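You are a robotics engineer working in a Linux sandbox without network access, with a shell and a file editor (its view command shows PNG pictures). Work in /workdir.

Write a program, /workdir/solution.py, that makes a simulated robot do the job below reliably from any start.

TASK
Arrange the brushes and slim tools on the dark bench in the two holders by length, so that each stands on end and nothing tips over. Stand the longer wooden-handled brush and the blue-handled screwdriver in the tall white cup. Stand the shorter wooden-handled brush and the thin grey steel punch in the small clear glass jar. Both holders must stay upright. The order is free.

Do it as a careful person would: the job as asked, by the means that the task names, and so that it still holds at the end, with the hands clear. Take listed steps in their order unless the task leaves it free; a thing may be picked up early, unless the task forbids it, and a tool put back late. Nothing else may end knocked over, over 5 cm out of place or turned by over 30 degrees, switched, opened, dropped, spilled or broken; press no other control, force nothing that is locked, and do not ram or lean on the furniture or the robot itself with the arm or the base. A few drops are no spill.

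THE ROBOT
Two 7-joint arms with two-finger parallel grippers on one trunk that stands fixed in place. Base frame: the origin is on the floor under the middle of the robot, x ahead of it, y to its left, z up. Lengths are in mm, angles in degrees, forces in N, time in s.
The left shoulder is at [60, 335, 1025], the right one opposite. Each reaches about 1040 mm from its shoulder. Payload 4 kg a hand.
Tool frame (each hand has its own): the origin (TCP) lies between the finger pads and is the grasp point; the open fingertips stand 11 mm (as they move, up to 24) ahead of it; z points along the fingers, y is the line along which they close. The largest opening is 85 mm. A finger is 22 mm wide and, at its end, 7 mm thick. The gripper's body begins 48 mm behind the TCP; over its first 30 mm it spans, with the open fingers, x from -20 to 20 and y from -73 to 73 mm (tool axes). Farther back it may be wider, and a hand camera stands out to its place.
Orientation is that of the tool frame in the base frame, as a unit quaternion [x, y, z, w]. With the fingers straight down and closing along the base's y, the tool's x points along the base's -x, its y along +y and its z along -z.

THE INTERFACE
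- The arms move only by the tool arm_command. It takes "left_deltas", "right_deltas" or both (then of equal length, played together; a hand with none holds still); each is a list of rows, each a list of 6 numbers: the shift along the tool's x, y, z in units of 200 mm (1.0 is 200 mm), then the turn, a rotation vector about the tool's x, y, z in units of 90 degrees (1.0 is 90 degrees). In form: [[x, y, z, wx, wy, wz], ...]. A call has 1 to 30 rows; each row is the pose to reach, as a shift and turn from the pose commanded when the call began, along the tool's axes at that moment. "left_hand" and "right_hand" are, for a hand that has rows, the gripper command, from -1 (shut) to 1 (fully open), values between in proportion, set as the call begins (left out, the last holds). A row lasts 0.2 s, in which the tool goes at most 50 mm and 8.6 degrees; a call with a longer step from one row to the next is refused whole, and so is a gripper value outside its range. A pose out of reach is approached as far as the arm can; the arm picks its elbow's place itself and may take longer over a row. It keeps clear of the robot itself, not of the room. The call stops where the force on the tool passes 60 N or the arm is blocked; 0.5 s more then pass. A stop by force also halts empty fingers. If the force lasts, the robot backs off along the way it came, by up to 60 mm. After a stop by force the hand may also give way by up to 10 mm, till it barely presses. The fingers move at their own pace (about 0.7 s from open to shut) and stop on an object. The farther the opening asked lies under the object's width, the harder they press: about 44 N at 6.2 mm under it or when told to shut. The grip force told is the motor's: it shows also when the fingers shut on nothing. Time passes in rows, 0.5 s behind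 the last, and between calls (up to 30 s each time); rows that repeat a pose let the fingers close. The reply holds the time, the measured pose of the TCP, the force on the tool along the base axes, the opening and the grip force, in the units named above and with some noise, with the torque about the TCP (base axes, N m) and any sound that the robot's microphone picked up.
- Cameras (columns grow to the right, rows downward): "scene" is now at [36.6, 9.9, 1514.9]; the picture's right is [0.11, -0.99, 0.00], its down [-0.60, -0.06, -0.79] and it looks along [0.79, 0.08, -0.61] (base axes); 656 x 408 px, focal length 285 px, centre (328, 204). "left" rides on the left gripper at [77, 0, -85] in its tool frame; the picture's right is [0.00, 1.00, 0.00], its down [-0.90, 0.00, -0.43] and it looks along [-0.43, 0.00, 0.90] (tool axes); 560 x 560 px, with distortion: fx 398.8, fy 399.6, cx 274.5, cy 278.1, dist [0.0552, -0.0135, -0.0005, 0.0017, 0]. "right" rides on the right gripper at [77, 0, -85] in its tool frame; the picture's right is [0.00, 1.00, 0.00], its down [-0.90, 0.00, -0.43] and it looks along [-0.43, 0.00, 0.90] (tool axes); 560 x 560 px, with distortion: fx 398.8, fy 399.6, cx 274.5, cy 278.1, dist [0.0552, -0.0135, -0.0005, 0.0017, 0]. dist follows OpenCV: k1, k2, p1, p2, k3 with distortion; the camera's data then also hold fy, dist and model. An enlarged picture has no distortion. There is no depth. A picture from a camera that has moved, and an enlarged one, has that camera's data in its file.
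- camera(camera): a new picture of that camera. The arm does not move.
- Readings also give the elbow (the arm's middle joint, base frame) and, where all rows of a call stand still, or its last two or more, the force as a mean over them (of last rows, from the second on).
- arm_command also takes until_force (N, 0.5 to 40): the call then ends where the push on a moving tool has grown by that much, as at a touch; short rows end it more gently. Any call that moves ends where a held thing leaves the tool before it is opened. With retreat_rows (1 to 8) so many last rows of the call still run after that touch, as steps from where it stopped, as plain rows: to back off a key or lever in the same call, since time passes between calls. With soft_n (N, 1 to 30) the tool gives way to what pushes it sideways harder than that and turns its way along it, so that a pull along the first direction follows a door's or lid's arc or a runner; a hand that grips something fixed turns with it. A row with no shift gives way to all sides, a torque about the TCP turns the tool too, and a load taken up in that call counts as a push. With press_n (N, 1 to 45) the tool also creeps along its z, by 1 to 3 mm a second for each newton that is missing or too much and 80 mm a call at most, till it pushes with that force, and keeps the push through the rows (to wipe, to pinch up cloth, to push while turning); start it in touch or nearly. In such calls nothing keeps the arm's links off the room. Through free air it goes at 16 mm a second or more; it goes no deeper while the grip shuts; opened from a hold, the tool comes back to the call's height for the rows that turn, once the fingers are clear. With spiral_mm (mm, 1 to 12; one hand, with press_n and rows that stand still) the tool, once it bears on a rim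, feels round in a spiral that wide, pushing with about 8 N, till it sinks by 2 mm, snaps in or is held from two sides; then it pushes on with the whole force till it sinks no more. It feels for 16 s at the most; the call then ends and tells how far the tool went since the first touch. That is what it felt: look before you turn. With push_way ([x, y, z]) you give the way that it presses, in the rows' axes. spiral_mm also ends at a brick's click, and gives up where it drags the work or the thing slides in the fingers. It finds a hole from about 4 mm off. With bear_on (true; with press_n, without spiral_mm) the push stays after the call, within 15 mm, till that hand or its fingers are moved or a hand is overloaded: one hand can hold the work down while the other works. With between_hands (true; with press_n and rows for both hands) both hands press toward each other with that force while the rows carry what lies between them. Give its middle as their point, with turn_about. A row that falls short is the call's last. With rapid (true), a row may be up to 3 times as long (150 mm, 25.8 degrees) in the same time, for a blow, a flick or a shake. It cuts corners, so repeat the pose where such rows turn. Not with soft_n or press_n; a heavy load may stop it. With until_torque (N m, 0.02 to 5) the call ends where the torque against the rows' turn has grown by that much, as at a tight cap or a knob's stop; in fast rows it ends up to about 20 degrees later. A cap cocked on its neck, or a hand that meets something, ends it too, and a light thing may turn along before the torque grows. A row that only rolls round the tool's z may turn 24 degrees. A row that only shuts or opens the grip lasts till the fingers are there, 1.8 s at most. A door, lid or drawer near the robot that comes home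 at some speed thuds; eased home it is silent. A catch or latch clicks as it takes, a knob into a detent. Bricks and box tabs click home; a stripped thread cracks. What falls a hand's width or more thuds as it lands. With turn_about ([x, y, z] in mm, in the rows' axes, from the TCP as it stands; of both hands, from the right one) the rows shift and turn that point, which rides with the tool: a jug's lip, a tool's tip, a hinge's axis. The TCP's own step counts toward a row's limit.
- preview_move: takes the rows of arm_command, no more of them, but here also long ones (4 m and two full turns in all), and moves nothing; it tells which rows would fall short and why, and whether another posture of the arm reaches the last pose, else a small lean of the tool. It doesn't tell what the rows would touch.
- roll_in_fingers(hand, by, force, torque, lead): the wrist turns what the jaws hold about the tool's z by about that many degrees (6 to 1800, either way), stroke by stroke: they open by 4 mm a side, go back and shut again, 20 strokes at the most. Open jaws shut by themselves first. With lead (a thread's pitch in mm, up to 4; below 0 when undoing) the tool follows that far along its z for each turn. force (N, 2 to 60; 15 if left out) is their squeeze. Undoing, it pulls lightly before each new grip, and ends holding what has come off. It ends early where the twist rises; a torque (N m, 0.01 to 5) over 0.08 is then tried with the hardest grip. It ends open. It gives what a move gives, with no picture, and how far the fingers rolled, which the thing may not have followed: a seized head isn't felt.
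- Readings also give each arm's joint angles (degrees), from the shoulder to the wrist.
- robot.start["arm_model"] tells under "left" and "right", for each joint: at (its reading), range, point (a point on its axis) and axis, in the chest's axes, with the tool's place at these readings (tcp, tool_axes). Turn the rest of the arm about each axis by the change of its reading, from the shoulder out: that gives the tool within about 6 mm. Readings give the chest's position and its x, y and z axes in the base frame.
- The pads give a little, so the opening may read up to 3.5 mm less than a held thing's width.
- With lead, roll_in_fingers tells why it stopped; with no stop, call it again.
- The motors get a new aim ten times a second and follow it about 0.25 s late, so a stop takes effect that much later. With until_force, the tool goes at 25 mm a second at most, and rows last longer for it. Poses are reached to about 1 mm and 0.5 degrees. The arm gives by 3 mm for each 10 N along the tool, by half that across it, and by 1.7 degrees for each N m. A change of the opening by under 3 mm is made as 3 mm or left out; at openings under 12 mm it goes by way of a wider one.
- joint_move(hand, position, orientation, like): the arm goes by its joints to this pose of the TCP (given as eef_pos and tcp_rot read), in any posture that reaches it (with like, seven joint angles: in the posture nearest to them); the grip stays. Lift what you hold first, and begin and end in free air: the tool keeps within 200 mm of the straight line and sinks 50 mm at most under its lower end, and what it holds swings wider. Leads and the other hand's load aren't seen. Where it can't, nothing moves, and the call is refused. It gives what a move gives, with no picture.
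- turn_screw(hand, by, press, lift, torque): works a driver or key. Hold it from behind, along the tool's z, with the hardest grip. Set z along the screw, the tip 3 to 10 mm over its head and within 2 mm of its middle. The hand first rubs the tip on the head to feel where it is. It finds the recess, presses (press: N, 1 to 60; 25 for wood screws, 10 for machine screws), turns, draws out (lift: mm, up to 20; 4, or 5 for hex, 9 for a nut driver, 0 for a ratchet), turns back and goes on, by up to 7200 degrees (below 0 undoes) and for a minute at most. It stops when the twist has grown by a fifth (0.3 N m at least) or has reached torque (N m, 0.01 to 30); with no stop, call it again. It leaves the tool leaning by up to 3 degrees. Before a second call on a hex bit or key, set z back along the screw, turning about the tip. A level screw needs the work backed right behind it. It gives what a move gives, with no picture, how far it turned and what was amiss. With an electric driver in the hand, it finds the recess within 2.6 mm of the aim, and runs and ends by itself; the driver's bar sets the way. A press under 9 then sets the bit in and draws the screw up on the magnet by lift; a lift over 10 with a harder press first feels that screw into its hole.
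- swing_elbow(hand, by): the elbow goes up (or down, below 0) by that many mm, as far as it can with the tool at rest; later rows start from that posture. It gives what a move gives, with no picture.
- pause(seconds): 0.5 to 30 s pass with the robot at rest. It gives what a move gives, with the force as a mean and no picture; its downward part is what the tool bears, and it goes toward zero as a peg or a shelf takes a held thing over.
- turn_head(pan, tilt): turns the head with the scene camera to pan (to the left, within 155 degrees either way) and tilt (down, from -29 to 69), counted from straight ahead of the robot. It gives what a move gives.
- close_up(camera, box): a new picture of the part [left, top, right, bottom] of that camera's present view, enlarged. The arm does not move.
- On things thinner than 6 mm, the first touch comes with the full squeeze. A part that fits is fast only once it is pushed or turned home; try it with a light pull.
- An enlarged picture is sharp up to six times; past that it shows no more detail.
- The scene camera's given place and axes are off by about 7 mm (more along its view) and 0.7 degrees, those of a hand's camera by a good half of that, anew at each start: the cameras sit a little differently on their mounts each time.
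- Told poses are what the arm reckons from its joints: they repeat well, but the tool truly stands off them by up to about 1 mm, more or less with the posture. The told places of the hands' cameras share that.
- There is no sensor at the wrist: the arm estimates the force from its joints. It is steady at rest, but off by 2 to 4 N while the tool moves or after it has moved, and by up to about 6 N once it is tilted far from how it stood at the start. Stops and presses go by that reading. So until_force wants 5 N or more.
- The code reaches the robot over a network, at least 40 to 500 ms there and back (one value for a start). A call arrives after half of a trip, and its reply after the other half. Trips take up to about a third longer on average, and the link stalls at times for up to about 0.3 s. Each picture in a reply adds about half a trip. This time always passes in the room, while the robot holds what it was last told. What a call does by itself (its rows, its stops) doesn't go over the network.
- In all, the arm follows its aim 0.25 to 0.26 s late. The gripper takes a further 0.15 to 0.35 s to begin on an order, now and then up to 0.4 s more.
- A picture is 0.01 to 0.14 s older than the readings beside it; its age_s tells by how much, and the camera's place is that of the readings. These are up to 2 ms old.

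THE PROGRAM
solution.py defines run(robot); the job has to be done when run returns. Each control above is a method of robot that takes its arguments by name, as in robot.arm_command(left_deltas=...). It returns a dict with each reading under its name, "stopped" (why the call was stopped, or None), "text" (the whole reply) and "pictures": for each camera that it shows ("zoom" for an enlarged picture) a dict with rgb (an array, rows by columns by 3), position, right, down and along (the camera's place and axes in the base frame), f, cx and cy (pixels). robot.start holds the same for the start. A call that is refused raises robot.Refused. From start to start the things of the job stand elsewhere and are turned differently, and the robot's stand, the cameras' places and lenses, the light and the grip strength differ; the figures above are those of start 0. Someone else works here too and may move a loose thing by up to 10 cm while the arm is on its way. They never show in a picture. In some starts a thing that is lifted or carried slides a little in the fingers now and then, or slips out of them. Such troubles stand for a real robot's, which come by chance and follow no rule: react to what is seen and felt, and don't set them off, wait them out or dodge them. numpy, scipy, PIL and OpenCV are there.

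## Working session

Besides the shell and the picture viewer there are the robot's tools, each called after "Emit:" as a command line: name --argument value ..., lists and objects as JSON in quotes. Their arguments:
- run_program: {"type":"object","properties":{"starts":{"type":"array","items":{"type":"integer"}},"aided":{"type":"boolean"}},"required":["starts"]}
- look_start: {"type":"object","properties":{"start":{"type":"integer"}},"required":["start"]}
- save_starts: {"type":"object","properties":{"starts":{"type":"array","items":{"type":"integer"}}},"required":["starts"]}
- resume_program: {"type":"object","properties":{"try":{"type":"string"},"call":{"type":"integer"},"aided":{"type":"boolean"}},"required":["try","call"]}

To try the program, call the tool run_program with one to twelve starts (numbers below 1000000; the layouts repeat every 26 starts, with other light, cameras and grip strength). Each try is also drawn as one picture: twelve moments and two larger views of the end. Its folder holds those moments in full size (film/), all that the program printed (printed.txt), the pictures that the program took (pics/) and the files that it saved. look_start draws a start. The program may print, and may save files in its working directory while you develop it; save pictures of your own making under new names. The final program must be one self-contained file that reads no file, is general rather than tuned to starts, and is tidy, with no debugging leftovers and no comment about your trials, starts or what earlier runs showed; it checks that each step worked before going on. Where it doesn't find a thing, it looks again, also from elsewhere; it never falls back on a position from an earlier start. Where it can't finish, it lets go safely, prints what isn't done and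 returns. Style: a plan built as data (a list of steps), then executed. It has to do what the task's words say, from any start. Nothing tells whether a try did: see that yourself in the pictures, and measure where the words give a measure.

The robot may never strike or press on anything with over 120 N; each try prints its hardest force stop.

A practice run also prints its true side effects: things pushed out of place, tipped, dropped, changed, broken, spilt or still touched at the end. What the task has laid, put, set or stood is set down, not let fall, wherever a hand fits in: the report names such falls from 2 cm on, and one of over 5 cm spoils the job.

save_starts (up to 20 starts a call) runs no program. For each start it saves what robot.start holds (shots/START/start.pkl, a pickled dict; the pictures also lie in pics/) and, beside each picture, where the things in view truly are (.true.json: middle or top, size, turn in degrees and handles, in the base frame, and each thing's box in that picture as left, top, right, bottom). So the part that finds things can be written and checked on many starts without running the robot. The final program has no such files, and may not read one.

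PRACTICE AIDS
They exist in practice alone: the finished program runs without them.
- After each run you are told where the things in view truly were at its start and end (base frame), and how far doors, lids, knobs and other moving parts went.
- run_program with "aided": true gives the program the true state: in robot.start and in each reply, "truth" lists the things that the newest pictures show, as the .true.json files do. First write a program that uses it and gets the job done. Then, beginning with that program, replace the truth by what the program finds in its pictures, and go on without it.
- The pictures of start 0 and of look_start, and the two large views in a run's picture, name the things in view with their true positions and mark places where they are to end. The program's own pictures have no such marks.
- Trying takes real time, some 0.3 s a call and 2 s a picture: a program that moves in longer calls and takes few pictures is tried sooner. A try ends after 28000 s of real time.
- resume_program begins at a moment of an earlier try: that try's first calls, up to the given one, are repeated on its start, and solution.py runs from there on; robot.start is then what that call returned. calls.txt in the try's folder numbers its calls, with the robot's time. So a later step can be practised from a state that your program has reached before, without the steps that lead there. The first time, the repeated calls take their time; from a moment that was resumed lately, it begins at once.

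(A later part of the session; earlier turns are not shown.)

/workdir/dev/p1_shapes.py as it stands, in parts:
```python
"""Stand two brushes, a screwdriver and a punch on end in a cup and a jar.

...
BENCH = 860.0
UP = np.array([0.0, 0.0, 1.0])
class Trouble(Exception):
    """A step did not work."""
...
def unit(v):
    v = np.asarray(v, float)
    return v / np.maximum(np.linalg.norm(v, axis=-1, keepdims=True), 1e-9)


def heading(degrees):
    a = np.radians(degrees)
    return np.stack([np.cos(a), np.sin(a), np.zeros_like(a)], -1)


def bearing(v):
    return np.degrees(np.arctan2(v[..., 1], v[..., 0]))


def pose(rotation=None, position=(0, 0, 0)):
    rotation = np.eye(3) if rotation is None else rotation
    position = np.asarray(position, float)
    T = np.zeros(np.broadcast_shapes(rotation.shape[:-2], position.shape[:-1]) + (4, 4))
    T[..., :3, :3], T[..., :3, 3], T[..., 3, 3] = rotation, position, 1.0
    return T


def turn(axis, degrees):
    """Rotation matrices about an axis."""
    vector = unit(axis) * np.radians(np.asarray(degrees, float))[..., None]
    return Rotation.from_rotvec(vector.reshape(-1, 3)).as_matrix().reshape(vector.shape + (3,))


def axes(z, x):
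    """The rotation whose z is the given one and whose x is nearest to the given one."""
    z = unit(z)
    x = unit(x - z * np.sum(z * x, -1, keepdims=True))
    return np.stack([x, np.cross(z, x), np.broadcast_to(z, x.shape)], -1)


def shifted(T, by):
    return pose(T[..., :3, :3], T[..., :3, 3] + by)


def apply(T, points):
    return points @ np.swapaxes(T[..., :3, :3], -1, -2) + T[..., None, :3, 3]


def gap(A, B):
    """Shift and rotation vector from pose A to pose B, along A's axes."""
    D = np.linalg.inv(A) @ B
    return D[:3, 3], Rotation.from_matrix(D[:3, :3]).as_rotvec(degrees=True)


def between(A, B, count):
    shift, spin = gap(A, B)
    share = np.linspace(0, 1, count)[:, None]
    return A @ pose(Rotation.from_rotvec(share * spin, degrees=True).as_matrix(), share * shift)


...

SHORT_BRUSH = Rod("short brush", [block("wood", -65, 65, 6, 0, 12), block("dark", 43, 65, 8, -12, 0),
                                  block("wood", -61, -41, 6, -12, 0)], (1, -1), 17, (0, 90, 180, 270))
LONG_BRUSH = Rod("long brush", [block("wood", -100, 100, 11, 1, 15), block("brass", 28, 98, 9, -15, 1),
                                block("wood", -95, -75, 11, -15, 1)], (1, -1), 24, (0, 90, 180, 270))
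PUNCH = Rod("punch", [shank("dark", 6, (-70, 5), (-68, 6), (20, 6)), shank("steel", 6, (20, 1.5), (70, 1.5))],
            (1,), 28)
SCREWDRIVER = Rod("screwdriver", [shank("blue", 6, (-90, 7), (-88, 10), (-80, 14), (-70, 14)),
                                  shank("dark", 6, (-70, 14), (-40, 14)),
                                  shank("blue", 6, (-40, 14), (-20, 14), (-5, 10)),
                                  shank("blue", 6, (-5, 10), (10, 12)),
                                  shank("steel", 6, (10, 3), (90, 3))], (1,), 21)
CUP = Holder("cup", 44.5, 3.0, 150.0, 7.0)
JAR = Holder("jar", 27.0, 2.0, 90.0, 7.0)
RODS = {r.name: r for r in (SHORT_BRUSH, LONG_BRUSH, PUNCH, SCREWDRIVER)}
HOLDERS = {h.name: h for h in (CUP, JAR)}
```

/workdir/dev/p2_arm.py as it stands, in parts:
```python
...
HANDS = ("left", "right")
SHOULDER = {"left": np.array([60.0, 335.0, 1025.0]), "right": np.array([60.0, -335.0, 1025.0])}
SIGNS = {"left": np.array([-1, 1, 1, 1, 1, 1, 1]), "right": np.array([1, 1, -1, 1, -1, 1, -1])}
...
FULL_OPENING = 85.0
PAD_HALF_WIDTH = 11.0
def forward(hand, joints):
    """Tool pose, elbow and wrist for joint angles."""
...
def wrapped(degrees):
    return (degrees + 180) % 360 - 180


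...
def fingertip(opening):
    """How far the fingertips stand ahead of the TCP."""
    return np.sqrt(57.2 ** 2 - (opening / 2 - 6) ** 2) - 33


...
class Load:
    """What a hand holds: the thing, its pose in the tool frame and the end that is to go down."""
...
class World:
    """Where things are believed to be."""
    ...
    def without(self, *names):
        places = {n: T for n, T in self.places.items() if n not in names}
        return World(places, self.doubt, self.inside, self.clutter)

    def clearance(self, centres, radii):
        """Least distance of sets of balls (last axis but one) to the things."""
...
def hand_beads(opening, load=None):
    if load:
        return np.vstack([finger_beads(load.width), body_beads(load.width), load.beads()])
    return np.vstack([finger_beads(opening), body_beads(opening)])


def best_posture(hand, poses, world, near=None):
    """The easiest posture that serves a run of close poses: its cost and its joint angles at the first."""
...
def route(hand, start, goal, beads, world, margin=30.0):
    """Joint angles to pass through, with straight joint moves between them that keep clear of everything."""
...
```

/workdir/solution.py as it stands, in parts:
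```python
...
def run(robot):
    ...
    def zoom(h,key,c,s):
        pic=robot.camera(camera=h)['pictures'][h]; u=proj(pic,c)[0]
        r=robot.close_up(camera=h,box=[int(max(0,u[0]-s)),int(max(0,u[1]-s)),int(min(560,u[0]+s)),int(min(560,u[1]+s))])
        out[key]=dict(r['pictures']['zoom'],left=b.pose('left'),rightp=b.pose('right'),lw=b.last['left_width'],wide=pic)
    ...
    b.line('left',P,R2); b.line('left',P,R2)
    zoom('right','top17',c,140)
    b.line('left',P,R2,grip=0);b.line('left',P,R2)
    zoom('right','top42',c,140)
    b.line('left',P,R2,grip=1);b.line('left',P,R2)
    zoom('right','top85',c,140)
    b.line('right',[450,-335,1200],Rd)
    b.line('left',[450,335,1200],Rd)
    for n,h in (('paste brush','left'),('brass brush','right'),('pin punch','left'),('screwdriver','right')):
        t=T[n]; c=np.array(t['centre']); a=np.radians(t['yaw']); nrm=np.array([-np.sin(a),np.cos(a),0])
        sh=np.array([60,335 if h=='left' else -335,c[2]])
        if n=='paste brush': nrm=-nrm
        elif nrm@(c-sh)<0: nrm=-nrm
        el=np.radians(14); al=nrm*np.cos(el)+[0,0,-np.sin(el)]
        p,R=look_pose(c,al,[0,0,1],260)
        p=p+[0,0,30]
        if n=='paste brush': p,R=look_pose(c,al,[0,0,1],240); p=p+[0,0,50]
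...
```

```bash
cd /workdir; cat > dev/p4_plan.py <<'EOF'


# ---------------------------------------------------------------- planning

TILTS = (35, 27, 43, 18, 10)
FIELD_OF_VIEW = 31.0
CAMERA_IN_TOOL = pose(axes([-0.431, 0, 0.902], np.array([0.0, 1, 0])), [77, 0, -85])


@dataclass(frozen=True)
class Style:
    """How a lying thing is taken: fingers tilted toward the foot, and turned off its length by skew."""
    hand: str
    foot: int
    tilt: float
    skew: float = 0.0
    middle: bool = False


@dataclass
class Grip:
    style: Style
    high: np.ndarray
    near: np.ndarray
    at: np.ndarray
    joints: np.ndarray
    opening: float
    load: Load
    cost: float


@dataclass
class Insertion:
    approach: np.ndarray
    hover: np.ndarray
    deep: np.ndarray
    rest: np.ndarray
    away: np.ndarray
    joints: np.ndarray
    cost: float
    slack: float


def crowding(distance, wanted):
    return 2 * max(1 - distance / wanted, 0) ** 2


def nominal_load(rod, lying, style):
    """The tool pose that grips a lying thing square to its length, and the load that results."""
    bulk = max(rod.parts, key=lambda p: np.prod(p.high - p.low))
    station = (bulk.low[0] + bulk.high[0]) / 2 if style.middle else -style.foot * (rod.length / 2 - rod.grip_at)
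    ahead = style.foot * unit(lying[:3, 0] * [1, 1, 0])
    across = np.cross(UP, ahead)
    section = np.vstack([p.corners for p in rod.parts if p.low[0] < station + 6 and p.high[0] > station - 6])
    sideways = section @ lying[:3, :3].T @ across
    point = apply(lying, np.array([[station, 0, 0]]))[0] + across * (sideways.max() + sideways.min()) / 2
    width, sine, cosine = np.ptp(sideways), np.sin(np.radians(style.tilt)), np.cos(np.radians(style.tilt))
    R = axes(sine * ahead - cosine * UP, ahead)
    lowest = BENCH + (1.0 if rod is PUNCH else 3.0)
    height = lowest + fingertip(width) * cosine + PAD_HALF_WIDTH * sine
    T = pose(R, point - R[:, 2] * (height - point[2]) / cosine)
    return T, point, Load(rod, np.linalg.inv(T) @ lying, style.foot, width)


def plan_grip(rod, lying, style, world, near=None):
    """The way to a grip in this style, or None."""
    others = world.without(rod.name)
    square, point, load = nominal_load(rod, lying, style)
    at = pose(None, point) @ pose(turn(UP, style.skew)) @ pose(None, -point) @ square
    skew = np.radians(abs(style.skew))
    opening = load.width / np.cos(skew) + 24 * np.tan(skew) + 18
    homeward = unit((SHOULDER[style.hand] - at[:3, 3]) * [1, 1, 0])
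    for back in (0.0, 0.4, 0.8):
        slope = UP + back * homeward
        poses = [shifted(at, h * slope) for h in (130, 85)] + [shifted(at, 40 * (UP + back * homeward / 2)), at]
        cost, joints = best_posture(style.hand, poses, others, near)
        if joints is None:
            continue
        path = np.concatenate([between(a, b, 4) for a, b in zip(poses, poses[1:])])
        room = min(others.clearance(apply(path, b[:, :3]), b[:, 3]).min()
                   for b in (hand_beads(opening), hand_beads(0, load)))
        if room > 5:
            cost += crowding(room, 30) + back + abs(style.skew) / 15
            return Grip(style, poses[0], poses[2], at, joints, opening, load, cost)
    return None


def standing(load, facing, spot, height, lean=0.0, toward=UP):
    """Tool pose that faces this way and holds the load on end over a spot, its lowest point at this height."""
    in_tool = axes(-load.foot * load.grip[:3, 0], UP)
    R = turn(np.cross(UP, toward), lean) @ axes(UP, heading(facing)) @ in_tool.T
    foot = R @ apply(load.grip, np.array([[load.foot * load.rod.length / 2, 0, 0]]))[0]
    lowest = (apply(load.grip, load.rod.corners) @ R[2]).min()
    return pose(R, (np.asarray(spot) - foot) * [1, 1, 0] + UP * (height - lowest))


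def plan_insertion(hand, load, holder, world, near=None, thorough=True):
    """The best way to stand the load in the holder, or None."""
    others = world.without(load.rod.name)
    contents = [n for n in others.places if world.inside.get(n) == holder.name]
    vessel = World({n: world.places[n] for n in [holder.name] + contents})
    around = others.without(holder.name, *contents)
    centre, floor = world.places[holder.name][:3, 3], BENCH + holder.floor
    skin = apply(load.grip, load.rod.skin)
    body = hand_beads(load.width + 10)

    def clear(poses, beads, things):
        return things.clearance(apply(poses, beads[:, :3]), beads[:, 3])

    def course(facing, spot):
        hover, deep = standing(load, facing, spot, holder.top + 15), standing(load, facing, spot, floor + 8)
        return [shifted(hover, -45 * heading(facing))] + list(between(hover, deep, 5))

    def leaning(facing, spot):
        """The pose nearest to the wall in which the load leans outward."""
        toward = unit(spot - centre) if contents else heading(facing)
        for lean in (5, 2.5, 0) if contents else (7, 4, 0):
            slide = np.arange(-14, 30, 0.5)[:, None] * toward
            poses = standing(load, facing, spot + slide, floor, lean, toward)
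            fits = (vessel.clearance(apply(poses, skin), 0) > 2) & (clear(poses, body, vessel) > 1.5)
            fits &= np.linalg.norm((spot + slide - centre)[:, :2], axis=1) < holder.bore
            if fits.any():
                return poses[np.flatnonzero(fits)[-1]]
        return standing(load, facing, spot, floor)

    def freest_spot(facing):
        drops = np.linspace(0, holder.height - holder.floor, 4)[:, None] * UP
        sweep = (apply(standing(load, facing, np.zeros(3), floor), skin[::2]) + drops[:, None]).reshape(-1, 3)
        spot, reach = centre, holder.bore - 4
        for _ in range(3):
            grid = np.array(list(itertools.product(np.linspace(-reach, reach, 7), repeat=2)))
            spots = spot + np.pad(grid, ((0, 0), (0, 1)))
            spots = spots[np.linalg.norm(spots - centre, axis=1) < holder.bore]
            slack = np.minimum(vessel.clearance(sweep + spots[:, None] * [1, 1, 0], 0),
                               clear(standing(load, facing, spots, floor), body, vessel) + 5)
            spot, reach = spots[np.argmax(slack)], reach / 3
        return spot, slack.max()

    radial = bearing(centre - SHOULDER[hand])
    options = []
    for facing in radial + np.array([0, 8, -8, 16, -16, 25, -25, 35, -35, 50, -50, 65, -65, 85, -85]):
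        poses = course(facing, centre)
        cost, joints = best_posture(hand, poses, others, near)
        if joints is not None:
            room = clear(np.array(poses), hand_beads(0, load), around).min()
            tops = [apply(world.places[n], RODS[n].corners) for n in contents]
            behind = sum(max(0.5 - unit((c[np.argmax(c[:, 2])] - centre) * [1, 1, 0]) @ heading(facing), 0) for c in tops)
            if room > 6:
                options.append((cost + crowding(room, 40) + 2 * behind, facing))
    best = None
    for cost, facing in sorted(options)[:5 if thorough else 3]:
        if best and (cost > best.cost or not thorough):
            break
        spot, slack = freest_spot(facing)
        if slack < 2:
            continue
        poses, rest = course(facing, spot), leaning(facing, spot)
        away = shifted(rest, -70 * rest[:3, 2] + 10 * UP)
        joints = best_posture(hand, poses + [rest, away], others, near)[1]
        path = np.array(poses + [rest, away])
        if joints is None or clear(path, body, around).min() < 5 or clear(path, body, vessel).min() < 0:
            continue
        cost += crowding(slack, 9)
        if not best or cost < best.cost:
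            best = Insertion(poses[0], poses[1], poses[-1], rest, away, joints, cost, slack)
    return best


def insertion_costs(rod, lying, holder, world):
    """For each style of grip from which the thing could be stood in the holder, what that costs."""
    costs = {}
    for hand, foot, tilt in itertools.product(HANDS, rod.feet, TILTS):
        style = Style(hand, foot, tilt)
        way = plan_insertion(hand, nominal_load(rod, lying, style)[2], holder, world, thorough=False)
        if way:
            costs[style] = way.cost + abs(tilt - TILTS[0]) / 20 + (0.8 if foot < 0 else 0)
    return costs


def plan_direct(rod, lying, costs, world, skews=(0, 12, -12)):
    """The best grip from which the thing can go straight to its holder, or None."""
    best = None
    for style, cost in sorted(costs.items(), key=lambda item: item[1]):
        for skew in skews:
            if best and cost + abs(skew) / 15 > best.cost:
                break
            grip = plan_grip(rod, lying, Style(style.hand, style.foot, style.tilt, skew), world)
            if grip and (not best or grip.cost + cost < best.cost):
                grip.cost += cost
                best = grip
    return best


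def plan_laying(hand, load, world, spots, costs=None, start=None):
    """Where to lay the load so that it can be taken well: the grip as it is there, or None."""
    rod, others = load.rod, world.without(load.rod.name)
    sideways = load.grip[:3, :3].T @ [0, 1, 0]
    level = pose(axes(np.cross(load.grip[:3, 0], [0, 1, 0]) * np.sign(np.cross(load.grip[:3, 0], [0, 1, 0])[2]) * -1,
                      load.grip[:3, 0]))
    raise NotImplementedError
EOF
python3 - <<'EOF'
s=open('/workdir/dev/p4_plan.py').read()
s=s[:s.index('def plan_laying')]+'''def plan_laying(hand, load, world, spots, costs, start):
    """Where to lay the load so that it can go to its holder from there: cost, tool pose and joint angles."""
    rod, others = load.rod, world.without(load.rod.name)
    length = load.grip[:3, 0]
    in_tool = axes(unit(-UP + length * length[2]), length)
    attitude = in_tool.T @ load.grip[:3, :3]
    roll = np.degrees(np.arctan2(attitude[2, 1], attitude[1, 1]))
    easiest = dict(sorted(costs.items(), key=lambda item: item[1])[:5])
    options = []
    for (centre, free), yaw in itertools.product(spots, range(0, 360, 30)):
        if free(rod, yaw):
            options.append((np.linalg.norm(centre - start[:2, 3]) / 250
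                            + abs(wrapped(yaw - bearing(start[:3, 0]))) / 180, *centre, yaw))
    found = []
    for effort, x, y, yaw in sorted(options):
        lying = rod.lying(x, y, yaw, roll)
        at = lying @ np.linalg.inv(load.grip)
        poses = np.array([shifted(at, h * UP) for h in (70, 35, 0)])
        cost, joints = best_posture(hand, poses, others)
        beads = np.vstack([hand_beads(load.width + 16), load.beads()])
        if joints is None or others.clearance(apply(poses, beads[:, :3]), beads[:, 3]).min() < 25:
            continue
        onward = plan_direct(rod, lying, easiest, others, skews=(0,))
        if onward:
            found.append((effort + cost + onward.cost, at, joints))
        if len(found) >= 25:
            break
    return min(found, key=lambda item: item[0], default=None)


def plan_relay(rod, lying, costs, world, spots):
    """A grip in the middle by which the thing can be laid where a direct grip is possible, or None."""
    best = None
    for hand in HANDS:
        grips = [plan_grip(rod, lying, Style(hand, foot, tilt, skew, True), world)
                 for foot, tilt, skew in itertools.product((1, -1), (0, 15, 30, 43), (0, 15, -15, 30, -30, 45, -45))]
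        for grip in sorted(filter(None, grips), key=lambda g: g.cost)[:2]:
            laying = plan_laying(hand, grip.load, world, spots, costs, lying)
            if laying and (not best or grip.cost + laying[0] < best.cost):
                grip.cost += laying[0]
                best = grip
    return best


def plan_look(hand, target, size, world, near, load=None, elevations=(88, 72, 58, 45), distances=(230, 290)):
    """Tool poses, with joint angles, from which the hand's camera sees a ball of this size; the best first."""
    radial = bearing(target - SHOULDER[hand])
    beads = hand_beads(FULL_OPENING, load)
    asides = (-19, 19) if load else (0,)
    options = []
    for elevation, distance, swing, aside, spin in itertools.product(
            elevations, distances, (0, 25, -25, 55, -55), asides, (1, -1)):
        if aside and abs(aside) + np.degrees(size / distance) > FIELD_OF_VIEW + 2:
            continue
        ray = np.cos(np.radians(elevation)) * heading(radial + swing) - np.sin(np.radians(elevation)) * UP
        R = axes(ray, spin * heading(radial + swing - 90)) @ turn([0, 1, 0], aside) @ turn([1, 0, 0], -8)
        T = pose(R, target - distance * ray) @ np.linalg.inv(CAMERA_IN_TOOL)
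        cost, joints = best_posture(hand, [T], world, near)
        if joints is None or world.room(apply(T, beads[:, :3]), beads[:, 3]) < 30:
            continue
        sight = target - np.linspace(size + 20, distance, 12)[:, None] * ray
        in_sight = World({n: P for n, P in world.places.items()
                          if np.linalg.norm((P[:3, 3] - target)[:2]) > size}).clearance(sight, 0)
        cost += crowding(in_sight, size + 10) * 2 + (elevations[0] - elevation) / 40 + (distance - distances[0]) / 150
        options.append((cost, T, joints))
    return [option[1:] for option in sorted(options, key=lambda option: option[0])]
'''
open('/workdir/dev/p4_plan.py','w').write(s)
EOF
cat > dev/t_plan.py <<'EOF'
import sys,json,time; sys.path.insert(0,'/tmp')
from m import *
NAMES={'paste brush':'short brush','brass brush':'long brush','pin punch':'punch','screwdriver':'screwdriver','catch jar':'jar','condensate cup':'cup'}
def world_of(s):
    w=World()
    for c in ['scene','left','right']:
        for t in json.load(open(f'/workdir/shots/{s}/pics/000_{c}.true.json'))['things']:
            n=NAMES[t['name']]
            w.places[n]=pose(None,[*t['centre'][:2],BENCH]) if n in HOLDERS else RODS[n].lying(*t['centre'][:2],t['yaw'])
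            w.doubt[n]=3
    return w
if __name__=='__main__':
  for s in map(int,sys.argv[1:]):
    w=world_of(s); print('---',s)
    for rod,h in ((SHORT_BRUSH,JAR),(PUNCH,JAR),(LONG_BRUSH,CUP),(SCREWDRIVER,CUP)):
        t0=time.time(); L=w.places[rod.name]
        costs=insertion_costs(rod,L,h,w); t1=time.time()
        g=plan_direct(rod,L,costs,w)
        if g is None:
            c=np.mean([T[:2,3] for T in w.places.values()],0)
            spots=[(c+[x,y],lambda r,y:True) for x in range(-180,181,60) for y in range(-420,421,60)]
            r=plan_relay(rod,L,costs,w,spots)
            print('  relay',rod.name,len(costs),r and r.style,r and round(r.cost,1),round(time.time()-t1,1))
            if not r: continue
            c,at,q=plan_laying(r.style.hand,r.load,w,spots,costs,L); L=at@r.load.grip; print('     to',L[:3,3].round(),bearing(L[:3,0]).round())
            g=plan_direct(rod,L,costs,w)
        ins=plan_insertion(g.style.hand,g.load,h,w,g.joints)
        looks=plan_look(g.style.hand,w.places[h.name][:3,3]+UP*h.height,h.radius,w.without(rod.name),ins.joints,g.load,(50,38,62),(240,300))
        try: rt=len(route(g.style.hand,g.joints,looks[0][1],hand_beads(0,g.load),w.without(rod.name))),len(route(g.style.hand,looks[0][1],ins.joints,hand_beads(0,g.load),w.without(rod.name)))
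        except Exception as e: rt=repr(e)
        print(f' {rod.name:12s}',len(costs),g.style.hand,g.style.foot,g.style.tilt,g.style.skew,'c%.1f'%g.cost,g.joints.round().astype(int),ins.joints.round().astype(int),'slack %.1f'%ins.slack,len(looks),rt,'t %.1f %.1f'%(t1-t0,time.time()-t1))
        w.places[rod.name]=ins.rest@g.load.grip; w.inside[rod.name]=h.name
EOF
cat dev/p1_shapes.py dev/p2_arm.py dev/p4_plan.py > /tmp/m.py; python3 dev/t_plan.py 0 1 2 3 4 5 6 7 8 9 10 11 12
```

```text
--- 0
 short brush  8 left 1 27 0 c1.0 [  9  29   0  80 -25  57  64] [  -3   49    0   54  -63   38 -104] slack 12.1 30 (3, 1) t 0.6 0.3
 punch        4 left 1 10 0 c2.0 [  3  41   0  53  -7  94 139] [ -9  56   0  57 -95  54 -68] slack 6.7 29 (3, 1) t 0.3 0.4
 long brush   18 right -1 35 0 c1.4 [-20  30   0  82 142 -62 -92] [ 41  38  28  50 138 -45  32] slack 24.5 52 (1, 2) t 1.0 0.3
 screwdriver  9 left 1 35 0 c0.5 [  4  18   0 101 139 -53 -91] [  0  21   0  78 132 -45  63] slack 7.8 82 (2, 1) t 0.7 0.3
--- 1
 short brush  20 left 1 35 0 c0.3 [  49   24    0   92   36   75 -114] [46 40  0 65 57 52 99] slack 12.0 76 (1, 1) t 1.2 0.3
 punch        10 left 1 35 0 c0.6 [-23  34 -34  81  46  44 -49] [ 34  33 -17  78  70  45  96] slack 7.0 76 (1, 1) t 0.7 0.3
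 long brush   14 right 1 35 0 c0.3 [-37  29   0  84 -33  82 118] [ 25  30   0  60  42  51 125] slack 24.5 64 (2, 2) t 0.8 0.4
 screwdriver  8 right 1 18 0 c1.3 [-26  10 -51 108  19  51 -34] [-22  33 -17  75 -71  48 -83] slack 12.1 65 (1, 1) t 0.6 0.3
--- 2
 short brush  10 left 1 35 0 c0.3 [-26  38   0  67 -33  87 113] [ 18  39   0  67  53  40 109] slack 12.0 60 (2, 1) t 0.7 0.3
 punch        6 left 1 35 0 c0.6 [ -9  28  19  87 -41  42  57] [  -8   37    0   69  -54   38 -109] slack 6.4 60 (1, 2) t 0.5 0.3
 long brush   20 right 1 18 0 c1.2 [ 19  34   0  67  11  64 -36] [-19  33 -17  73 -62  91 -75] slack 24.5 97 (3, 2) t 1.4 0.6
 screwdriver  10 right 1 10 -12 c3.8 [26 53  0 28 -8 93 55] [-22  36 -16  78 -68  93 -66] slack 13.0 97 (2, 1) t 0.8 0.5
--- 3
 short brush  16 left 1 35 0 c0.7 [  22   31    0   80   36   76 -106] [27 28  0 86 60 69 75] slack 12.1 106 (1, 1) t 1.2 0.3
 punch        9 left 1 18 0 c1.5 [  10   35   16   67    1   95 -147] [40 44 14 76 62 84 62] slack 6.7 106 (1, 1) t 0.7 0.4
 long brush   14 right 1 35 0 c0.9 [ -34   26  -70  107 -124  -39  129] [   4   35  -30   56 -136  -44  -35] slack 24.5 54 (2, 2) t 0.8 0.4
 screwdriver  8 left 1 18 0 c1.6 [ 4 18  0 93 -7 52 23] [ 34  44 -13  54  77  32 105] slack 12.8 32 (1, 1) t 0.5 0.2
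--- 4
 short brush  20 right 1 35 0 c0.3 [ 63  40   0  64  23  47 -41] [ 63  43 -14  59  66  75  86] slack 12.1 88 (1, 1) t 1.3 0.3
  relay punch 10 Style(hand='left', foot=-1, tilt=30, skew=-15, middle=True) 3.0 2.2
     to [664. 324. 865.] -90.0
 punch        10 left 1 35 0 c0.6 [-24  52 -12  41 -24  97 105] [51 29  0 85 54 85 65] slack 6.9 99 (2, 2) t 0.7 4.0
 long brush   18 left -1 35 0 c1.1 [ 20  39   0  66 -33  56  65] [ 32  26   0  67  51  61 109] slack 24.5 79 (2, 2) t 1.1 0.5
 screwdriver  9 left 1 35 0 c0.4 [  55   18    0  101 -139  -48   98] [  35   24    0   72 -127  -61  -76] slack 8.7 80 (1, 1) t 0.7 0.2
--- 5
 short brush  20 right 1 35 0 c0.3 [ 53  26 -20  90  49  63 -94] [ 50  21 -25  99  77  45  83] slack 12.0 92 (1, 1) t 1.2 0.3
 punch        10 left 1 35 0 c1.2 [ 38   8  73 121 -52  54  97] [ 37  15 -33 108  62  84  56] slack 6.4 93 (2, 2) t 0.7 0.5
 long brush   20 right 1 35 0 c0.4 [  27   50   12   44   25   93 -101] [   8   37   14   48  -62   85 -100] slack 24.5 90 (2, 2) t 1.4 0.6
 screwdriver  10 right 1 35 0 c0.3 [-12  27   0  87 -30  86 127] [  1  36   0  53 -54  80 -99] slack 12.8 90 (1, 1) t 0.8 0.2
--- 6
 short brush  18 left -1 35 0 c1.2 [ 48  28   0  86  38  66 -97] [  23   46    0   53  -37   34 -134] slack 12.6 50 (1, 1) t 1.1 0.3
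 punch        10 left 1 35 0 c0.6 [-24  16   0 105 -39  65 107] [ 28  46 -26  57  64  41 121] slack 6.8 50 (1, 1) t 0.6 0.2
 long brush   6 right -1 27 0 c1.8 [  9  45   0  50  27  80 -81] [  -6   41    0   49  -39   37 -135] slack 24.5 40 (3, 2) t 0.5 0.4
 screwdriver  4 right 1 27 0 c1.0 [ -5  10   0 107 -31  58  88] [  4  38 -14  57  57  36 124] slack 7.9 40 (2, 2) t 0.3 0.3
--- 7
 short brush  16 left -1 35 0 c1.7 [-44  36 -32  76  -2 101 144] [  6  13   0 109  47  91  49] slack 12.6 96 (1, 2) t 0.8 0.4
 punch        9 left 1 35 0 c0.5 [-84  31   0  80 -38  62  88] [  8  15   0 107  46  92  49] slack 6.7 96 (3, 1) t 0.5 0.8
 long brush   10 left -1 35 0 c1.5 [ 17  55  11  33  25  97 -97] [11 37 14 50 47 93 94] slack 24.5 104 (1, 3) t 0.8 0.4
 screwdriver  5 left 1 18 0 c1.2 [-40  14   0  99 -19  61  75] [  9  16   0 101  82  64  68] slack 7.7 104 (3, 1) t 0.5 0.6
--- 8
 short brush  20 right -1 18 -12 c3.5 [34 45  0 46 -1 71  4] [ -9  45   0  73 -79  72 -66] slack 12.6 60 (3, 1) t 1.2 0.8
  relay punch 5 Style(hand='left', foot=-1, tilt=43, skew=0, middle=True) 3.0 9.0
     to [614. 242. 865.] 90.0
 punch        5 right 1 35 0 c0.4 [ 32  53   0  38 -31  71  64] [ -6  40   0  65 -58  70 -86] slack 6.3 59 (3, 1) t 0.8 11.6
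 long brush   20 right -1 35 0 c1.1 [-21  50   0  45 -31  68  64] [ -3  25   0  68 -55  79 -94] slack 24.5 101 (1, 2) t 1.4 0.4
 screwdriver  10 right 1 35 0 c0.6 [  17   14   36  110  130  -43 -103] [ 21  15  31  88 116 -69  88] slack 8.5 101 (1, 1) t 0.8 0.4
--- 9
 short brush  20 left -1 35 0 c1.2 [ 49  52   0  40  35  90 -94] [ 40  53   0  38  54  74 100] slack 12.6 70 (1, 1) t 1.2 0.3
 punch        10 right 1 35 0 c0.5 [ 23  36   0  72 143 -69 -89] [ 15  42   0  61 129 -41  67] slack 6.6 55 (1, 1) t 0.7 0.3
 long brush   8 right 1 27 0 c0.9 [-24  43   0  54 -27  83  93] [ 14  39 -14  53  54  39 127] slack 24.5 48 (1, 2) t 0.6 0.3
 screwdriver  5 right 1 27 0 c0.9 [  46   35   16   69   15   90 -120] [   9   36   15   60  -59   36 -120] slack 12.2 48 (1, 1) t 0.4 0.2
--- 10
 short brush  8 left 1 35 0 c0.7 [  41   29    0   83   31   86 -124] [ 27  50  38  53 129 -33  28] slack 12.1 41 (1, 1) t 0.7 0.2
 punch        6 left 1 10 0 c2.0 [   2   43    0   48    7   96 -137] [ -7  58   0  53 -93  53 -71] slack 6.9 41 (1, 2) t 0.4 0.3
 long brush   16 right 1 18 0 c1.3 [ -2   8   0 106 -12  51  37] [ -6  39   0  60 -74  55 -92] slack 24.5 56 (1, 2) t 0.8 0.3
 screwdriver  8 left 1 10 0 c2.6 [ 12  49   0  36 -10  96 101] [46 48  0 55 89 40 83] slack 12.0 36 (3, 1) t 0.6 0.3
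--- 11
 short brush  20 left 1 35 0 c0.4 [  48   15    0  106 -138  -51   91] [  35   37    0   71 -121  -51  -84] slack 12.0 80 (1, 1) t 1.2 0.3
  relay punch 10 Style(hand='left', foot=-1, tilt=43, skew=0, middle=True) 2.5 2.3
     to [636. 347. 865.] -90.0
 punch        10 left 1 35 0 c0.6 [-28  49 -12  48 -24  96 109] [41 48  0 48 55 73 94] slack 6.7 80 (3, 1) t 0.7 3.7
 long brush   16 right -1 35 0 c1.2 [-11  19  27 102 -51  54  90] [  -9   32    0   57  -49   62 -113] slack 24.5 78 (1, 2) t 1.0 0.4
 screwdriver  8 left 1 27 0 c1.0 [ 20  46   0  48 -25  76  70] [ 46  42   0  49  42  37 131] slack 8.4 36 (2, 1) t 0.6 0.3
--- 12
 short brush  20 right 1 18 0 c1.1 [ 37  45   0  46 -17  82  68] [50 57  0 46 75 71 82] slack 12.0 50 (2, 1) t 1.2 0.6
 punch        10 left 1 10 0 c3.1 [   2   50  -36   40 -155 -105  -10] [  -2   37  -16  101 -138   39  -19] slack 6.5 59 (1, 2) t 0.7 0.4
 long brush   20 right 1 35 0 c0.7 [-16  50 -12  44 -23 100 111] [ -7  34 -15  53 -47  92 -92] slack 24.5 95 (1, 3) t 1.4 0.4
 screwdriver  10 right 1 10 0 c1.7 [  35   29    0   74    7   84 -134] [ -8  27   0  93 -82  84 -60] slack 12.9 95 (3, 1) t 0.8 0.6
```

```bash
cd /workdir; cat > dev/p5_run.py <<'EOF'


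# ---------------------------------------------------------------- moving

PARKED = np.array([80.0, 0, 0, 80, 0, 100, 0])


class Slipped(Trouble):
    """The hand has lost what it held."""


class Arm:
    """One arm: its latest readings, what it holds, and checked moves."""

    def __init__(self, robot, hand):
        self.robot, self.hand, self.load = robot, hand, None
        self.read(robot.start)

    def read(self, reply):
        self.pose = pose(Rotation.from_quat(reply[f"{self.hand}_tcp_rot"]).as_matrix(), reply[f"{self.hand}_eef_pos"])
        self.joints = np.array(reply[f"{self.hand}_joint angles"])
        self.width = reply[f"{self.hand}_width"]
        if self.load and self.width < 0.5 * self.load.width:
            name, self.load = self.load.rod.name, None
            raise Slipped(f"the {name} slipped out of the fingers")
        return reply["stopped"]

    def call(self, control, **arguments):
        try:
            reply = getattr(self.robot, control)(**arguments)
        except self.robot.Refused as refusal:
            raise Trouble(f"{control} was refused: {refusal}") from None
        TRACE(self, control, arguments, reply)
        return self.read(reply)

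    def beads(self):
        return hand_beads(self.width, self.load)

    def set_opening(self, opening):
        command = float(np.clip(2 * opening / FULL_OPENING - 1, -1, 1))
        self.call("arm_command", **{f"{self.hand}_deltas": [[0.0] * 6] * 3, f"{self.hand}_hand": command})

    def move(self, target, step=25.0, touch=None):
        """Go straight to a pose, by this many mm a row; with touch, stop at that force. Tells if it was stopped."""
        for _ in range(8):
            shift, spin = gap(self.pose, target)
            count = int(max(np.linalg.norm(shift) / step, np.linalg.norm(spin) / min(5.0, step))) + 1
            shares = np.minimum(np.arange(1, count + 2) / count, 1)[:30, None]
            rows = np.hstack([shares * shift / 200, shares * spin / 90]).tolist()
            guard = {"until_force": touch} if touch else {}
            stopped = self.call("arm_command", **{f"{self.hand}_deltas": rows}, **guard)
            if stopped or count <= 30:
                return stopped
        return None

    def line(self, target, step=25.0, touch=None, tolerance=3.0):
        """Go straight to a pose that has to be reached."""
        for _ in range(2):
            stopped = self.move(target, step, touch)
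            shift, spin = gap(self.pose, target)
            if stopped:
                raise Trouble(f"the {self.hand} hand was stopped: {stopped}")
            if np.linalg.norm(shift) < tolerance and np.linalg.norm(spin) < tolerance / 2:
                return
        raise Trouble(f"the {self.hand} hand fell short by {np.linalg.norm(shift):.0f} mm")

    def travel(self, target, joints, world):
        """Go by the joints, clear of all things, to a pose in the given posture."""
        stations, last = [], self.joints
        for corner in route(self.hand, last, joints, self.beads(), world):
            count = int(np.max(np.abs(corner - last) / [35, 25, 50, 30, 50, 40, 70])) + 1
            stations += list(np.linspace(last, corner, count + 1)[1:])
            last = corner
        for i, station in enumerate(stations):
            T = target if i == len(stations) - 1 else forward(self.hand, station)[0]
            stopped = self.call("joint_move", hand=self.hand, position=T[:3, 3].tolist(), like=station.tolist(),
                                orientation=Rotation.from_matrix(T[:3, :3]).as_quat().tolist())
            if stopped:
                raise Trouble(f"the {self.hand} arm was stopped: {stopped}")
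        if np.linalg.norm(gap(self.pose, target)[0]) > 8:
            raise Trouble(f"the {self.hand} arm did not arrive")

    def park(self, world):
        joints = PARKED * SIGNS[self.hand] * (1 if self.hand == "left" else [-1, 1, 1, 1, 1, 1, 1])
        T = forward(self.hand, joints)[0]
        if np.linalg.norm(T[:3, 3] - self.pose[:3, 3]) > 30:
            self.travel(T, joints, world)


# ---------------------------------------------------------------- the job

class Job:
    def __init__(self, robot):
        self.arms = {hand: Arm(robot, hand) for hand in HANDS}
        self.world = World()
        self.eyes = Eyes(robot, self.arms, self.world)

    def use(self, hand):
        """The arm of this hand, with the other one out of its way."""
        for arm in self.arms.values():
            if arm.hand != hand:
                arm.park(self.world)
        return self.arms[hand]

    def survey(self):
        self.use(None)
        self.eyes.survey()

    def inspect(self, holder):
        """Look into a holder from above for its exact place and for what stands in it."""
        target = self.world.places[holder.name][:3, 3] + UP * holder.height
        hand = min(HANDS, key=lambda h: np.linalg.norm(target - SHOULDER[h]))
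        arm = self.use(hand)
        arm.set_opening(FULL_OPENING)
        for T, joints in plan_look(hand, target, holder.radius, self.world, arm.joints)[:1]:
            arm.travel(T, joints, self.world)
            if self.eyes.find_holder(holder, arm):
                return
        raise Trouble(f"the {holder.name} is not to be seen")

    def take(self, rod, grip):
        arm = self.use(grip.style.hand)
        arm.set_opening(grip.opening + 25)
        arm.travel(grip.high, grip.joints, self.world)
        self.eyes.find_lying(rod, arm)
        grip = plan_grip(rod, self.world.places[rod.name], grip.style, self.world, arm.joints)
        arm.set_opening(grip.opening)
        arm.line(grip.near)
        self.eyes.find_lying(rod, arm)
        grip = plan_grip(rod, self.world.places[rod.name], grip.style, self.world, arm.joints)
        arm.line(shifted(grip.at, 6 * UP), 5, touch=9, tolerance=1.5)
        if rod is PUNCH:
            if arm.move(shifted(grip.at, -4 * UP), 0.7, touch=6):
                print("touch", arm.pose[2, 3] - grip.at[2, 3])
                arm.move(shifted(arm.pose, 1.0 * UP), 1)
        else:
            arm.line(grip.at, 2, touch=9, tolerance=1.5)
        self.eyes.check_grip(grip.load, arm, "open")
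        arm.set_opening(0)
        if not grip.load.width - 7 < arm.width < grip.load.width + 5:
            raise Trouble(f"the fingers missed the {rod.name}")
        arm.load = grip.load
        del self.world.places[rod.name]
        self.eyes.check_grip(arm.load, arm, "closed")
        arm.line(grip.near, 10)
        arm.line(grip.high)
        self.eyes.check_grip(arm.load, arm, "lifted")
        return arm

    def lay(self, arm, costs):
        load = arm.load
        cost, at, joints = plan_laying(arm.hand, load, self.world, self.eyes.free_spots(), costs, arm.pose @ load.grip)
        arm.travel(shifted(at, 70 * UP), joints, self.world)
        self.eyes.check_grip(arm.load, arm, "laying")
        arm.line(shifted(at, 8 * UP), 5, touch=9)
        arm.move(shifted(at, -4 * UP), 1, touch=6)
        self.world.places[load.rod.name], arm.load = at @ load.grip, None
        arm.set_opening(load.width + 16)
        arm.line(shifted(at, 70 * UP))

    def stand(self, rod, holder):
        self.inspect(holder)
        for _ in range(3):
            lying = self.world.places[rod.name]
            costs = insertion_costs(rod, lying, holder, self.world)
            grip = plan_direct(rod, lying, costs, self.world)
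            if grip:
                break
            grip = plan_relay(rod, lying, costs, self.world, self.eyes.free_spots())
            print("relay", grip.style)
            self.lay(self.take(rod, grip), costs)
        print(rod.name, grip.style)
        arm = self.take(rod, grip)
        way = plan_insertion(arm.hand, arm.load, holder, self.world, arm.joints)
        target = self.world.places[holder.name][:3, 3] + UP * holder.height
        T, joints = plan_look(arm.hand, target, holder.radius, self.world, way.joints, arm.load, (50, 38, 62), (240, 300))[0]
        arm.travel(T, joints, self.world)
        self.eyes.find_holder(holder, arm)
        way = plan_insertion(arm.hand, arm.load, holder, self.world, arm.joints)
        arm.travel(way.approach, way.joints, self.world)
        arm.line(way.hover, 15, tolerance=1.5)
        self.eyes.check_grip(arm.load, arm, "hover")
        arm.line(way.deep, 4, touch=8, tolerance=1.5)
        self.eyes.check_grip(arm.load, arm, "deep")
        arm.line(shifted(way.rest, 5 * UP), 3, touch=8, tolerance=1.5)
        touched = arm.move(shifted(way.rest, -8 * UP), 0.8, touch=6)
        print("floor", touched, arm.pose[2, 3] - way.rest[2, 3], "slack", way.slack)
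        self.eyes.check_grip(arm.load, arm, "rest")
        load, arm.load = arm.load, None
        self.world.places[rod.name], self.world.inside[rod.name] = arm.pose @ load.grip, holder.name
        arm.set_opening(load.width + 10)
        arm.line(way.away, 8)
        self.eyes.check_grip(load, arm, "away")


def run(robot):
    job = Job(robot)
    try:
        job.survey()
        for rod, holder in ((SHORT_BRUSH, JAR), (PUNCH, JAR), (LONG_BRUSH, CUP), (SCREWDRIVER, CUP)):
            job.stand(rod, holder)
        job.inspect(JAR)
        job.inspect(CUP)
        job.survey()
    finally:
        SAVE()
EOF
cat > dev/aided_eyes.py <<'EOF'

import pickle
DATA = []
LOG = []
NAMES={'paste brush':'short brush','brass brush':'long brush','pin punch':'punch','screwdriver':'screwdriver','catch jar':'jar','condensate cup':'cup'}
def TRACE(arm, control, arguments, reply):
    h = arm.hand
    extra = [l for l in reply['text'].split('\n') if not l.startswith(('t:', 'left_', 'right_', 'chest', 'head', 'left joints', 'right joints'))]
    like = arguments.get('like')
    LOG.append(f"{reply['t']} {control} {h} {reply[h+'_eef_pos']} q{reply[h+'_joint angles']} " + (f"dq{np.abs(np.array(like)-reply[h+'_joint angles']).max():.0f} " if like else '') + f"ez{reply[h+'_elbow'][2]:.0f} w{reply[h+'_width']} gf{reply[h+'_gripper_force']} F{reply[h+'_wrist_force']} {extra or ''}")
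def SAVE():
    for d in DATA: d['pic'] = dict(d['pic'], rgb=cv2.imencode('.png', d['pic']['rgb'])[1])
    pickle.dump(DATA, open('data.pkl', 'wb'))
    open('trace.txt', 'w').write('\n'.join(LOG) + '\n')
class Eyes:
    def __init__(self, robot, arms, world):
        self.robot, self.arms, self.world = robot, arms, world
    def shot(self, camera, kind, name, box=None, **more):
        r = self.robot.close_up(camera=camera, box=box) if box else self.robot.camera(camera=camera)
        truth = {NAMES[t['name']]: t for t in r['truth'] if t['name'] in NAMES}
        DATA.append(dict(kind=kind, name=name, camera=camera, pic=r['pictures']['zoom' if box else camera], truth=truth,
                         poses={h: a.pose for h, a in self.arms.items()}, widths={h: a.width for h, a in self.arms.items()},
                         joints={h: a.joints for h, a in self.arms.items()}, places=dict(self.world.places), inside=dict(self.world.inside), **more))
        LOG.append(f'--- picture {len(DATA)-1} {kind} {name}')
        return truth
    def put(self, n, t):
        if n in self.world.inside: return
        self.world.places[n] = pose(None, [*t['centre'][:2], BENCH]) if n in HOLDERS else RODS[n].lying(*t['centre'][:2], t['yaw'])
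        self.world.doubt[n] = 2
    def survey(self):
        truth = self.shot('scene', 'wide', None)
        for n, t in truth.items(): self.put(n, t)
        boxes = np.array([t['box'] for t in truth.values() if 'box' in t])
        lo, hi = boxes[:, :2].min(0) - 15, boxes[:, 2:].max(0) + 15
        if not self.world.inside:
            for x in range(int(lo[0]), int(hi[0]), 190):
                x = int(np.clip(x, 0, 656 - 240)); y = int(np.clip((lo[1] + hi[1]) / 2 - 75, 0, 408 - 150))
                self.shot('scene', 'tile', None, [x, y, x + 240, y + 150])
        else:
            for n in HOLDERS:
                b = truth[n]['box']; x, y = int((b[0] + b[2]) / 2), int((b[1] + b[3]) / 2)
                self.shot('scene', 'end', n, [x - 64, y - 50, x + 64, y + 30])
    def find_holder(self, holder, arm):
        truth = self.shot(arm.hand, 'holder', holder.name, load=arm.load and (arm.load.rod.name, arm.load.grip, arm.load.foot))
        if arm.load: self.report(arm.load, arm, 'look', truth)
        for n in HOLDERS:
            if n in truth: self.put(n, truth[n])
        for n, h in self.world.inside.items():
            if h == holder.name and n in truth:
                print('   in holder', n, truth[n]['centre'], truth[n]['yaw'], truth[n]['tilt'], truth[n]['foot_top_z'], 'expected', self.world.places[n][:3, 3].round())
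        return True
    def find_lying(self, rod, arm):
        truth = self.shot(arm.hand, 'lying', rod.name)
        self.put(rod.name, truth[rod.name])
    def report(self, load, arm, stage, truth):
        t = truth.get(load.rod.name)
        if t:
            c = (np.linalg.inv(arm.pose @ load.grip) @ np.append(t['centre'], 1))[:3]
            print(f"   {stage:7s} off {c.round(1)} w {arm.width} yaw {t['yaw']} tilt {t['tilt']} z {t['foot_top_z']}")
    def check_grip(self, load, arm, stage):
        self.report(load, arm, stage, self.shot(arm.hand, stage, load.rod.name, load=(load.rod.name, load.grip, load.foot)))
    def free_spots(self):
        pts = np.array([T[:2, 3] for n, T in self.world.places.items()], np.float32)
        hull = cv2.convexHull(pts)
        return [(np.array([x, y], float), lambda r, a: True) for x in range(300, 900, 40) for y in range(-600, 900, 40) if cv2.pointPolygonTest(hull, (x, y), True) > -20]
EOF
cat > dev/build.sh <<'EOF'
cd /workdir/dev
case $1 in
aided) cat p1_shapes.py p2_arm.py p4_plan.py aided_eyes.py p5_run.py > ../solution.py;;
esac
EOF
sh dev/build.sh aided
```

```text
(no output)
```

Emit:
run_program --starts '[1]' --aided true

```text
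start 1: the program crashed; ended at 24 s after 8 calls; force stops 0; side effects: none; picture: runs/005_start1/film.png
truly, at the start (base frame, mm): paste brush middle [506.0, 182.0, 872.0], turned 52.0 degrees; catch jar middle [768.0, -40.0, 905.0], turned 105.0 degrees; pin punch middle [784.0, 448.0, 865.0], turned 21.0 degrees; brass brush middle [535.0, -380.0, 875.0], turned 72.0 degrees; condensate cup middle [840.0, -198.0, 935.0], turned 173.0 degrees; screwdriver middle [548.0, -231.0, 872.0], turned 0.0 degrees
truly, at the end (base frame, mm): paste brush middle [506.0, 182.0, 872.0], turned 52.0 degrees; catch jar middle [768.0, -40.0, 905.0], turned 105.0 degrees; pin punch middle [784.0, 448.0, 865.0], turned 21.0 degrees; brass brush middle [535.0, -380.0, 875.0], turned 72.0 degrees; condensate cup middle [840.0, -198.0, 935.0], turned 173.0 degrees; screwdriver middle [548.0, -231.0, 872.0], turned 0.0 degrees
Traceback (most recent call last):
  File "solution.py", line 905, in run
    job.survey()
    ~~~~~~~~~~^^
  File "solution.py", line 812, in survey
    self.use(None)
    ~~~~~~~~^^^^^^
  File "solution.py", line 809, in use
    return self.arms[hand]
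           ~~~~~~~~~^^^^^^
KeyError: None
```

```bash
cd /workdir; sed -i 's/return self.arms\[hand\]$/return self.arms.get(hand)/' dev/p5_run.py; sh dev/build.sh aided
```

```text
(no output)
```

Emit:
run_program --starts '[1]' --aided true

```text
start 1: the program crashed; ended at 24 s after 9 calls; force stops 0; side effects: none; picture: runs/006_start1/film.png
truly, at the start (base frame, mm): paste brush middle [506.0, 182.0, 872.0], turned 52.0 degrees; catch jar middle [768.0, -40.0, 905.0], turned 105.0 degrees; pin punch middle [784.0, 448.0, 865.0], turned 21.0 degrees; brass brush middle [535.0, -380.0, 875.0], turned 72.0 degrees; condensate cup middle [840.0, -198.0, 935.0], turned 173.0 degrees; screwdriver middle [548.0, -231.0, 872.0], turned 0.0 degrees
truly, at the end (base frame, mm): paste brush middle [506.0, 182.0, 872.0], turned 52.0 degrees; catch jar middle [768.0, -40.0, 905.0], turned 105.0 degrees; pin punch middle [784.0, 448.0, 865.0], turned 21.0 degrees; brass brush middle [535.0, -380.0, 875.0], turned 72.0 degrees; condensate cup middle [840.0, -198.0, 935.0], turned 173.0 degrees; screwdriver middle [548.0, -231.0, 872.0], turned 0.0 degrees
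Traceback (most recent call last):
  File "solution.py", line 905, in run
    job.survey()
    ~~~~~~~~~~^^
  File "solution.py", line 813, in survey
    self.eyes.survey()
    ~~~~~~~~~~~~~~~~^^
  File "solution.py", line 675, in survey
    lo, hi = boxes[:, :2].min(0) - 15, boxes[:, 2:].max(0) + 15
             ~~~~~^^^^^^^
IndexError: too many indices for array: array is 1-dimensional, but 2 were indexed
```

```bash
cd /workdir; python3 - <<'EOF'
s=open('dev/aided_eyes.py').read()
s=s.replace("""        boxes = np.array([t['box'] for t in truth.values() if 'box' in t])
""","""        pic = DATA[-1]['pic']
        for t in truth.values():
            d = np.array(t['centre']) - pic['position']; u = np.array([pic['cx'], pic['cy']]) + pic['f'] * np.array([d @ pic['right'], d @ pic['down']]) / (d @ pic['along'])
            t['box'] = [*(u - 20), *(u + 20)]
        boxes = np.array([t['box'] for t in truth.values() if 'box' in t])
""")
open('dev/aided_eyes.py','w').write(s)
EOF
sh dev/build.sh aided
```

```text
(no output)
```

Emit:
run_program --starts '[1]' --aided true

```text
start 1: the program crashed; ended at 62 s after 28 calls; force stops 0; side effects: paste brush is still touched; picture: runs/007_start1/film.png
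truly, at the start (base frame, mm): paste brush middle [506.0, 182.0, 872.0], turned 52.0 degrees; catch jar middle [768.0, -40.0, 905.0], turned 105.0 degrees; pin punch middle [784.0, 448.0, 865.0], turned 21.0 degrees; brass brush middle [535.0, -380.0, 875.0], turned 72.0 degrees; condensate cup middle [840.0, -198.0, 935.0], turned 173.0 degrees; screwdriver middle [548.0, -231.0, 872.0], turned 0.0 degrees
truly, at the end (base frame, mm): paste brush middle [520.0, 127.0, 872.0], turned 54.0 degrees; catch jar middle [768.0, -40.0, 905.0], turned 105.0 degrees; brass brush middle [535.0, -380.0, 875.0], turned 72.0 degrees; condensate cup middle [840.0, -198.0, 935.0], turned 173.0 degrees; screwdriver middle [548.0, -231.0, 872.0], turned 0.0 degrees
short brush Style(hand='left', foot=1, tilt=35, skew=0, middle=False)
Traceback (most recent call last):
  File "solution.py", line 911, in run
    job.stand(rod, holder)
    ~~~~~~~~~^^^^^^^^^^^^^
  File "solution.py", line 883, in stand
    arm = self.take(rod, grip)
  File "solution.py", line 841, in take
    arm.line(shifted(grip.at, 6 * UP), 5, touch=9, tolerance=1.5)
    ~~~~~~~~^^^^^^^^^^^^^^^^^^^^^^^^^^^^^^^^^^^^^^^^^^^^^^^^^^^^^
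  File "solution.py", line 772, in line
    raise Trouble(f"the {self.hand} hand was stopped: {stopped}")
<run_path>.Trouble: the left hand was stopped: stopped in row 11 (left hand): the force on the tool changed by as much as was asked; the commanded pose now lies on the row's line, as far along as the tool got
```

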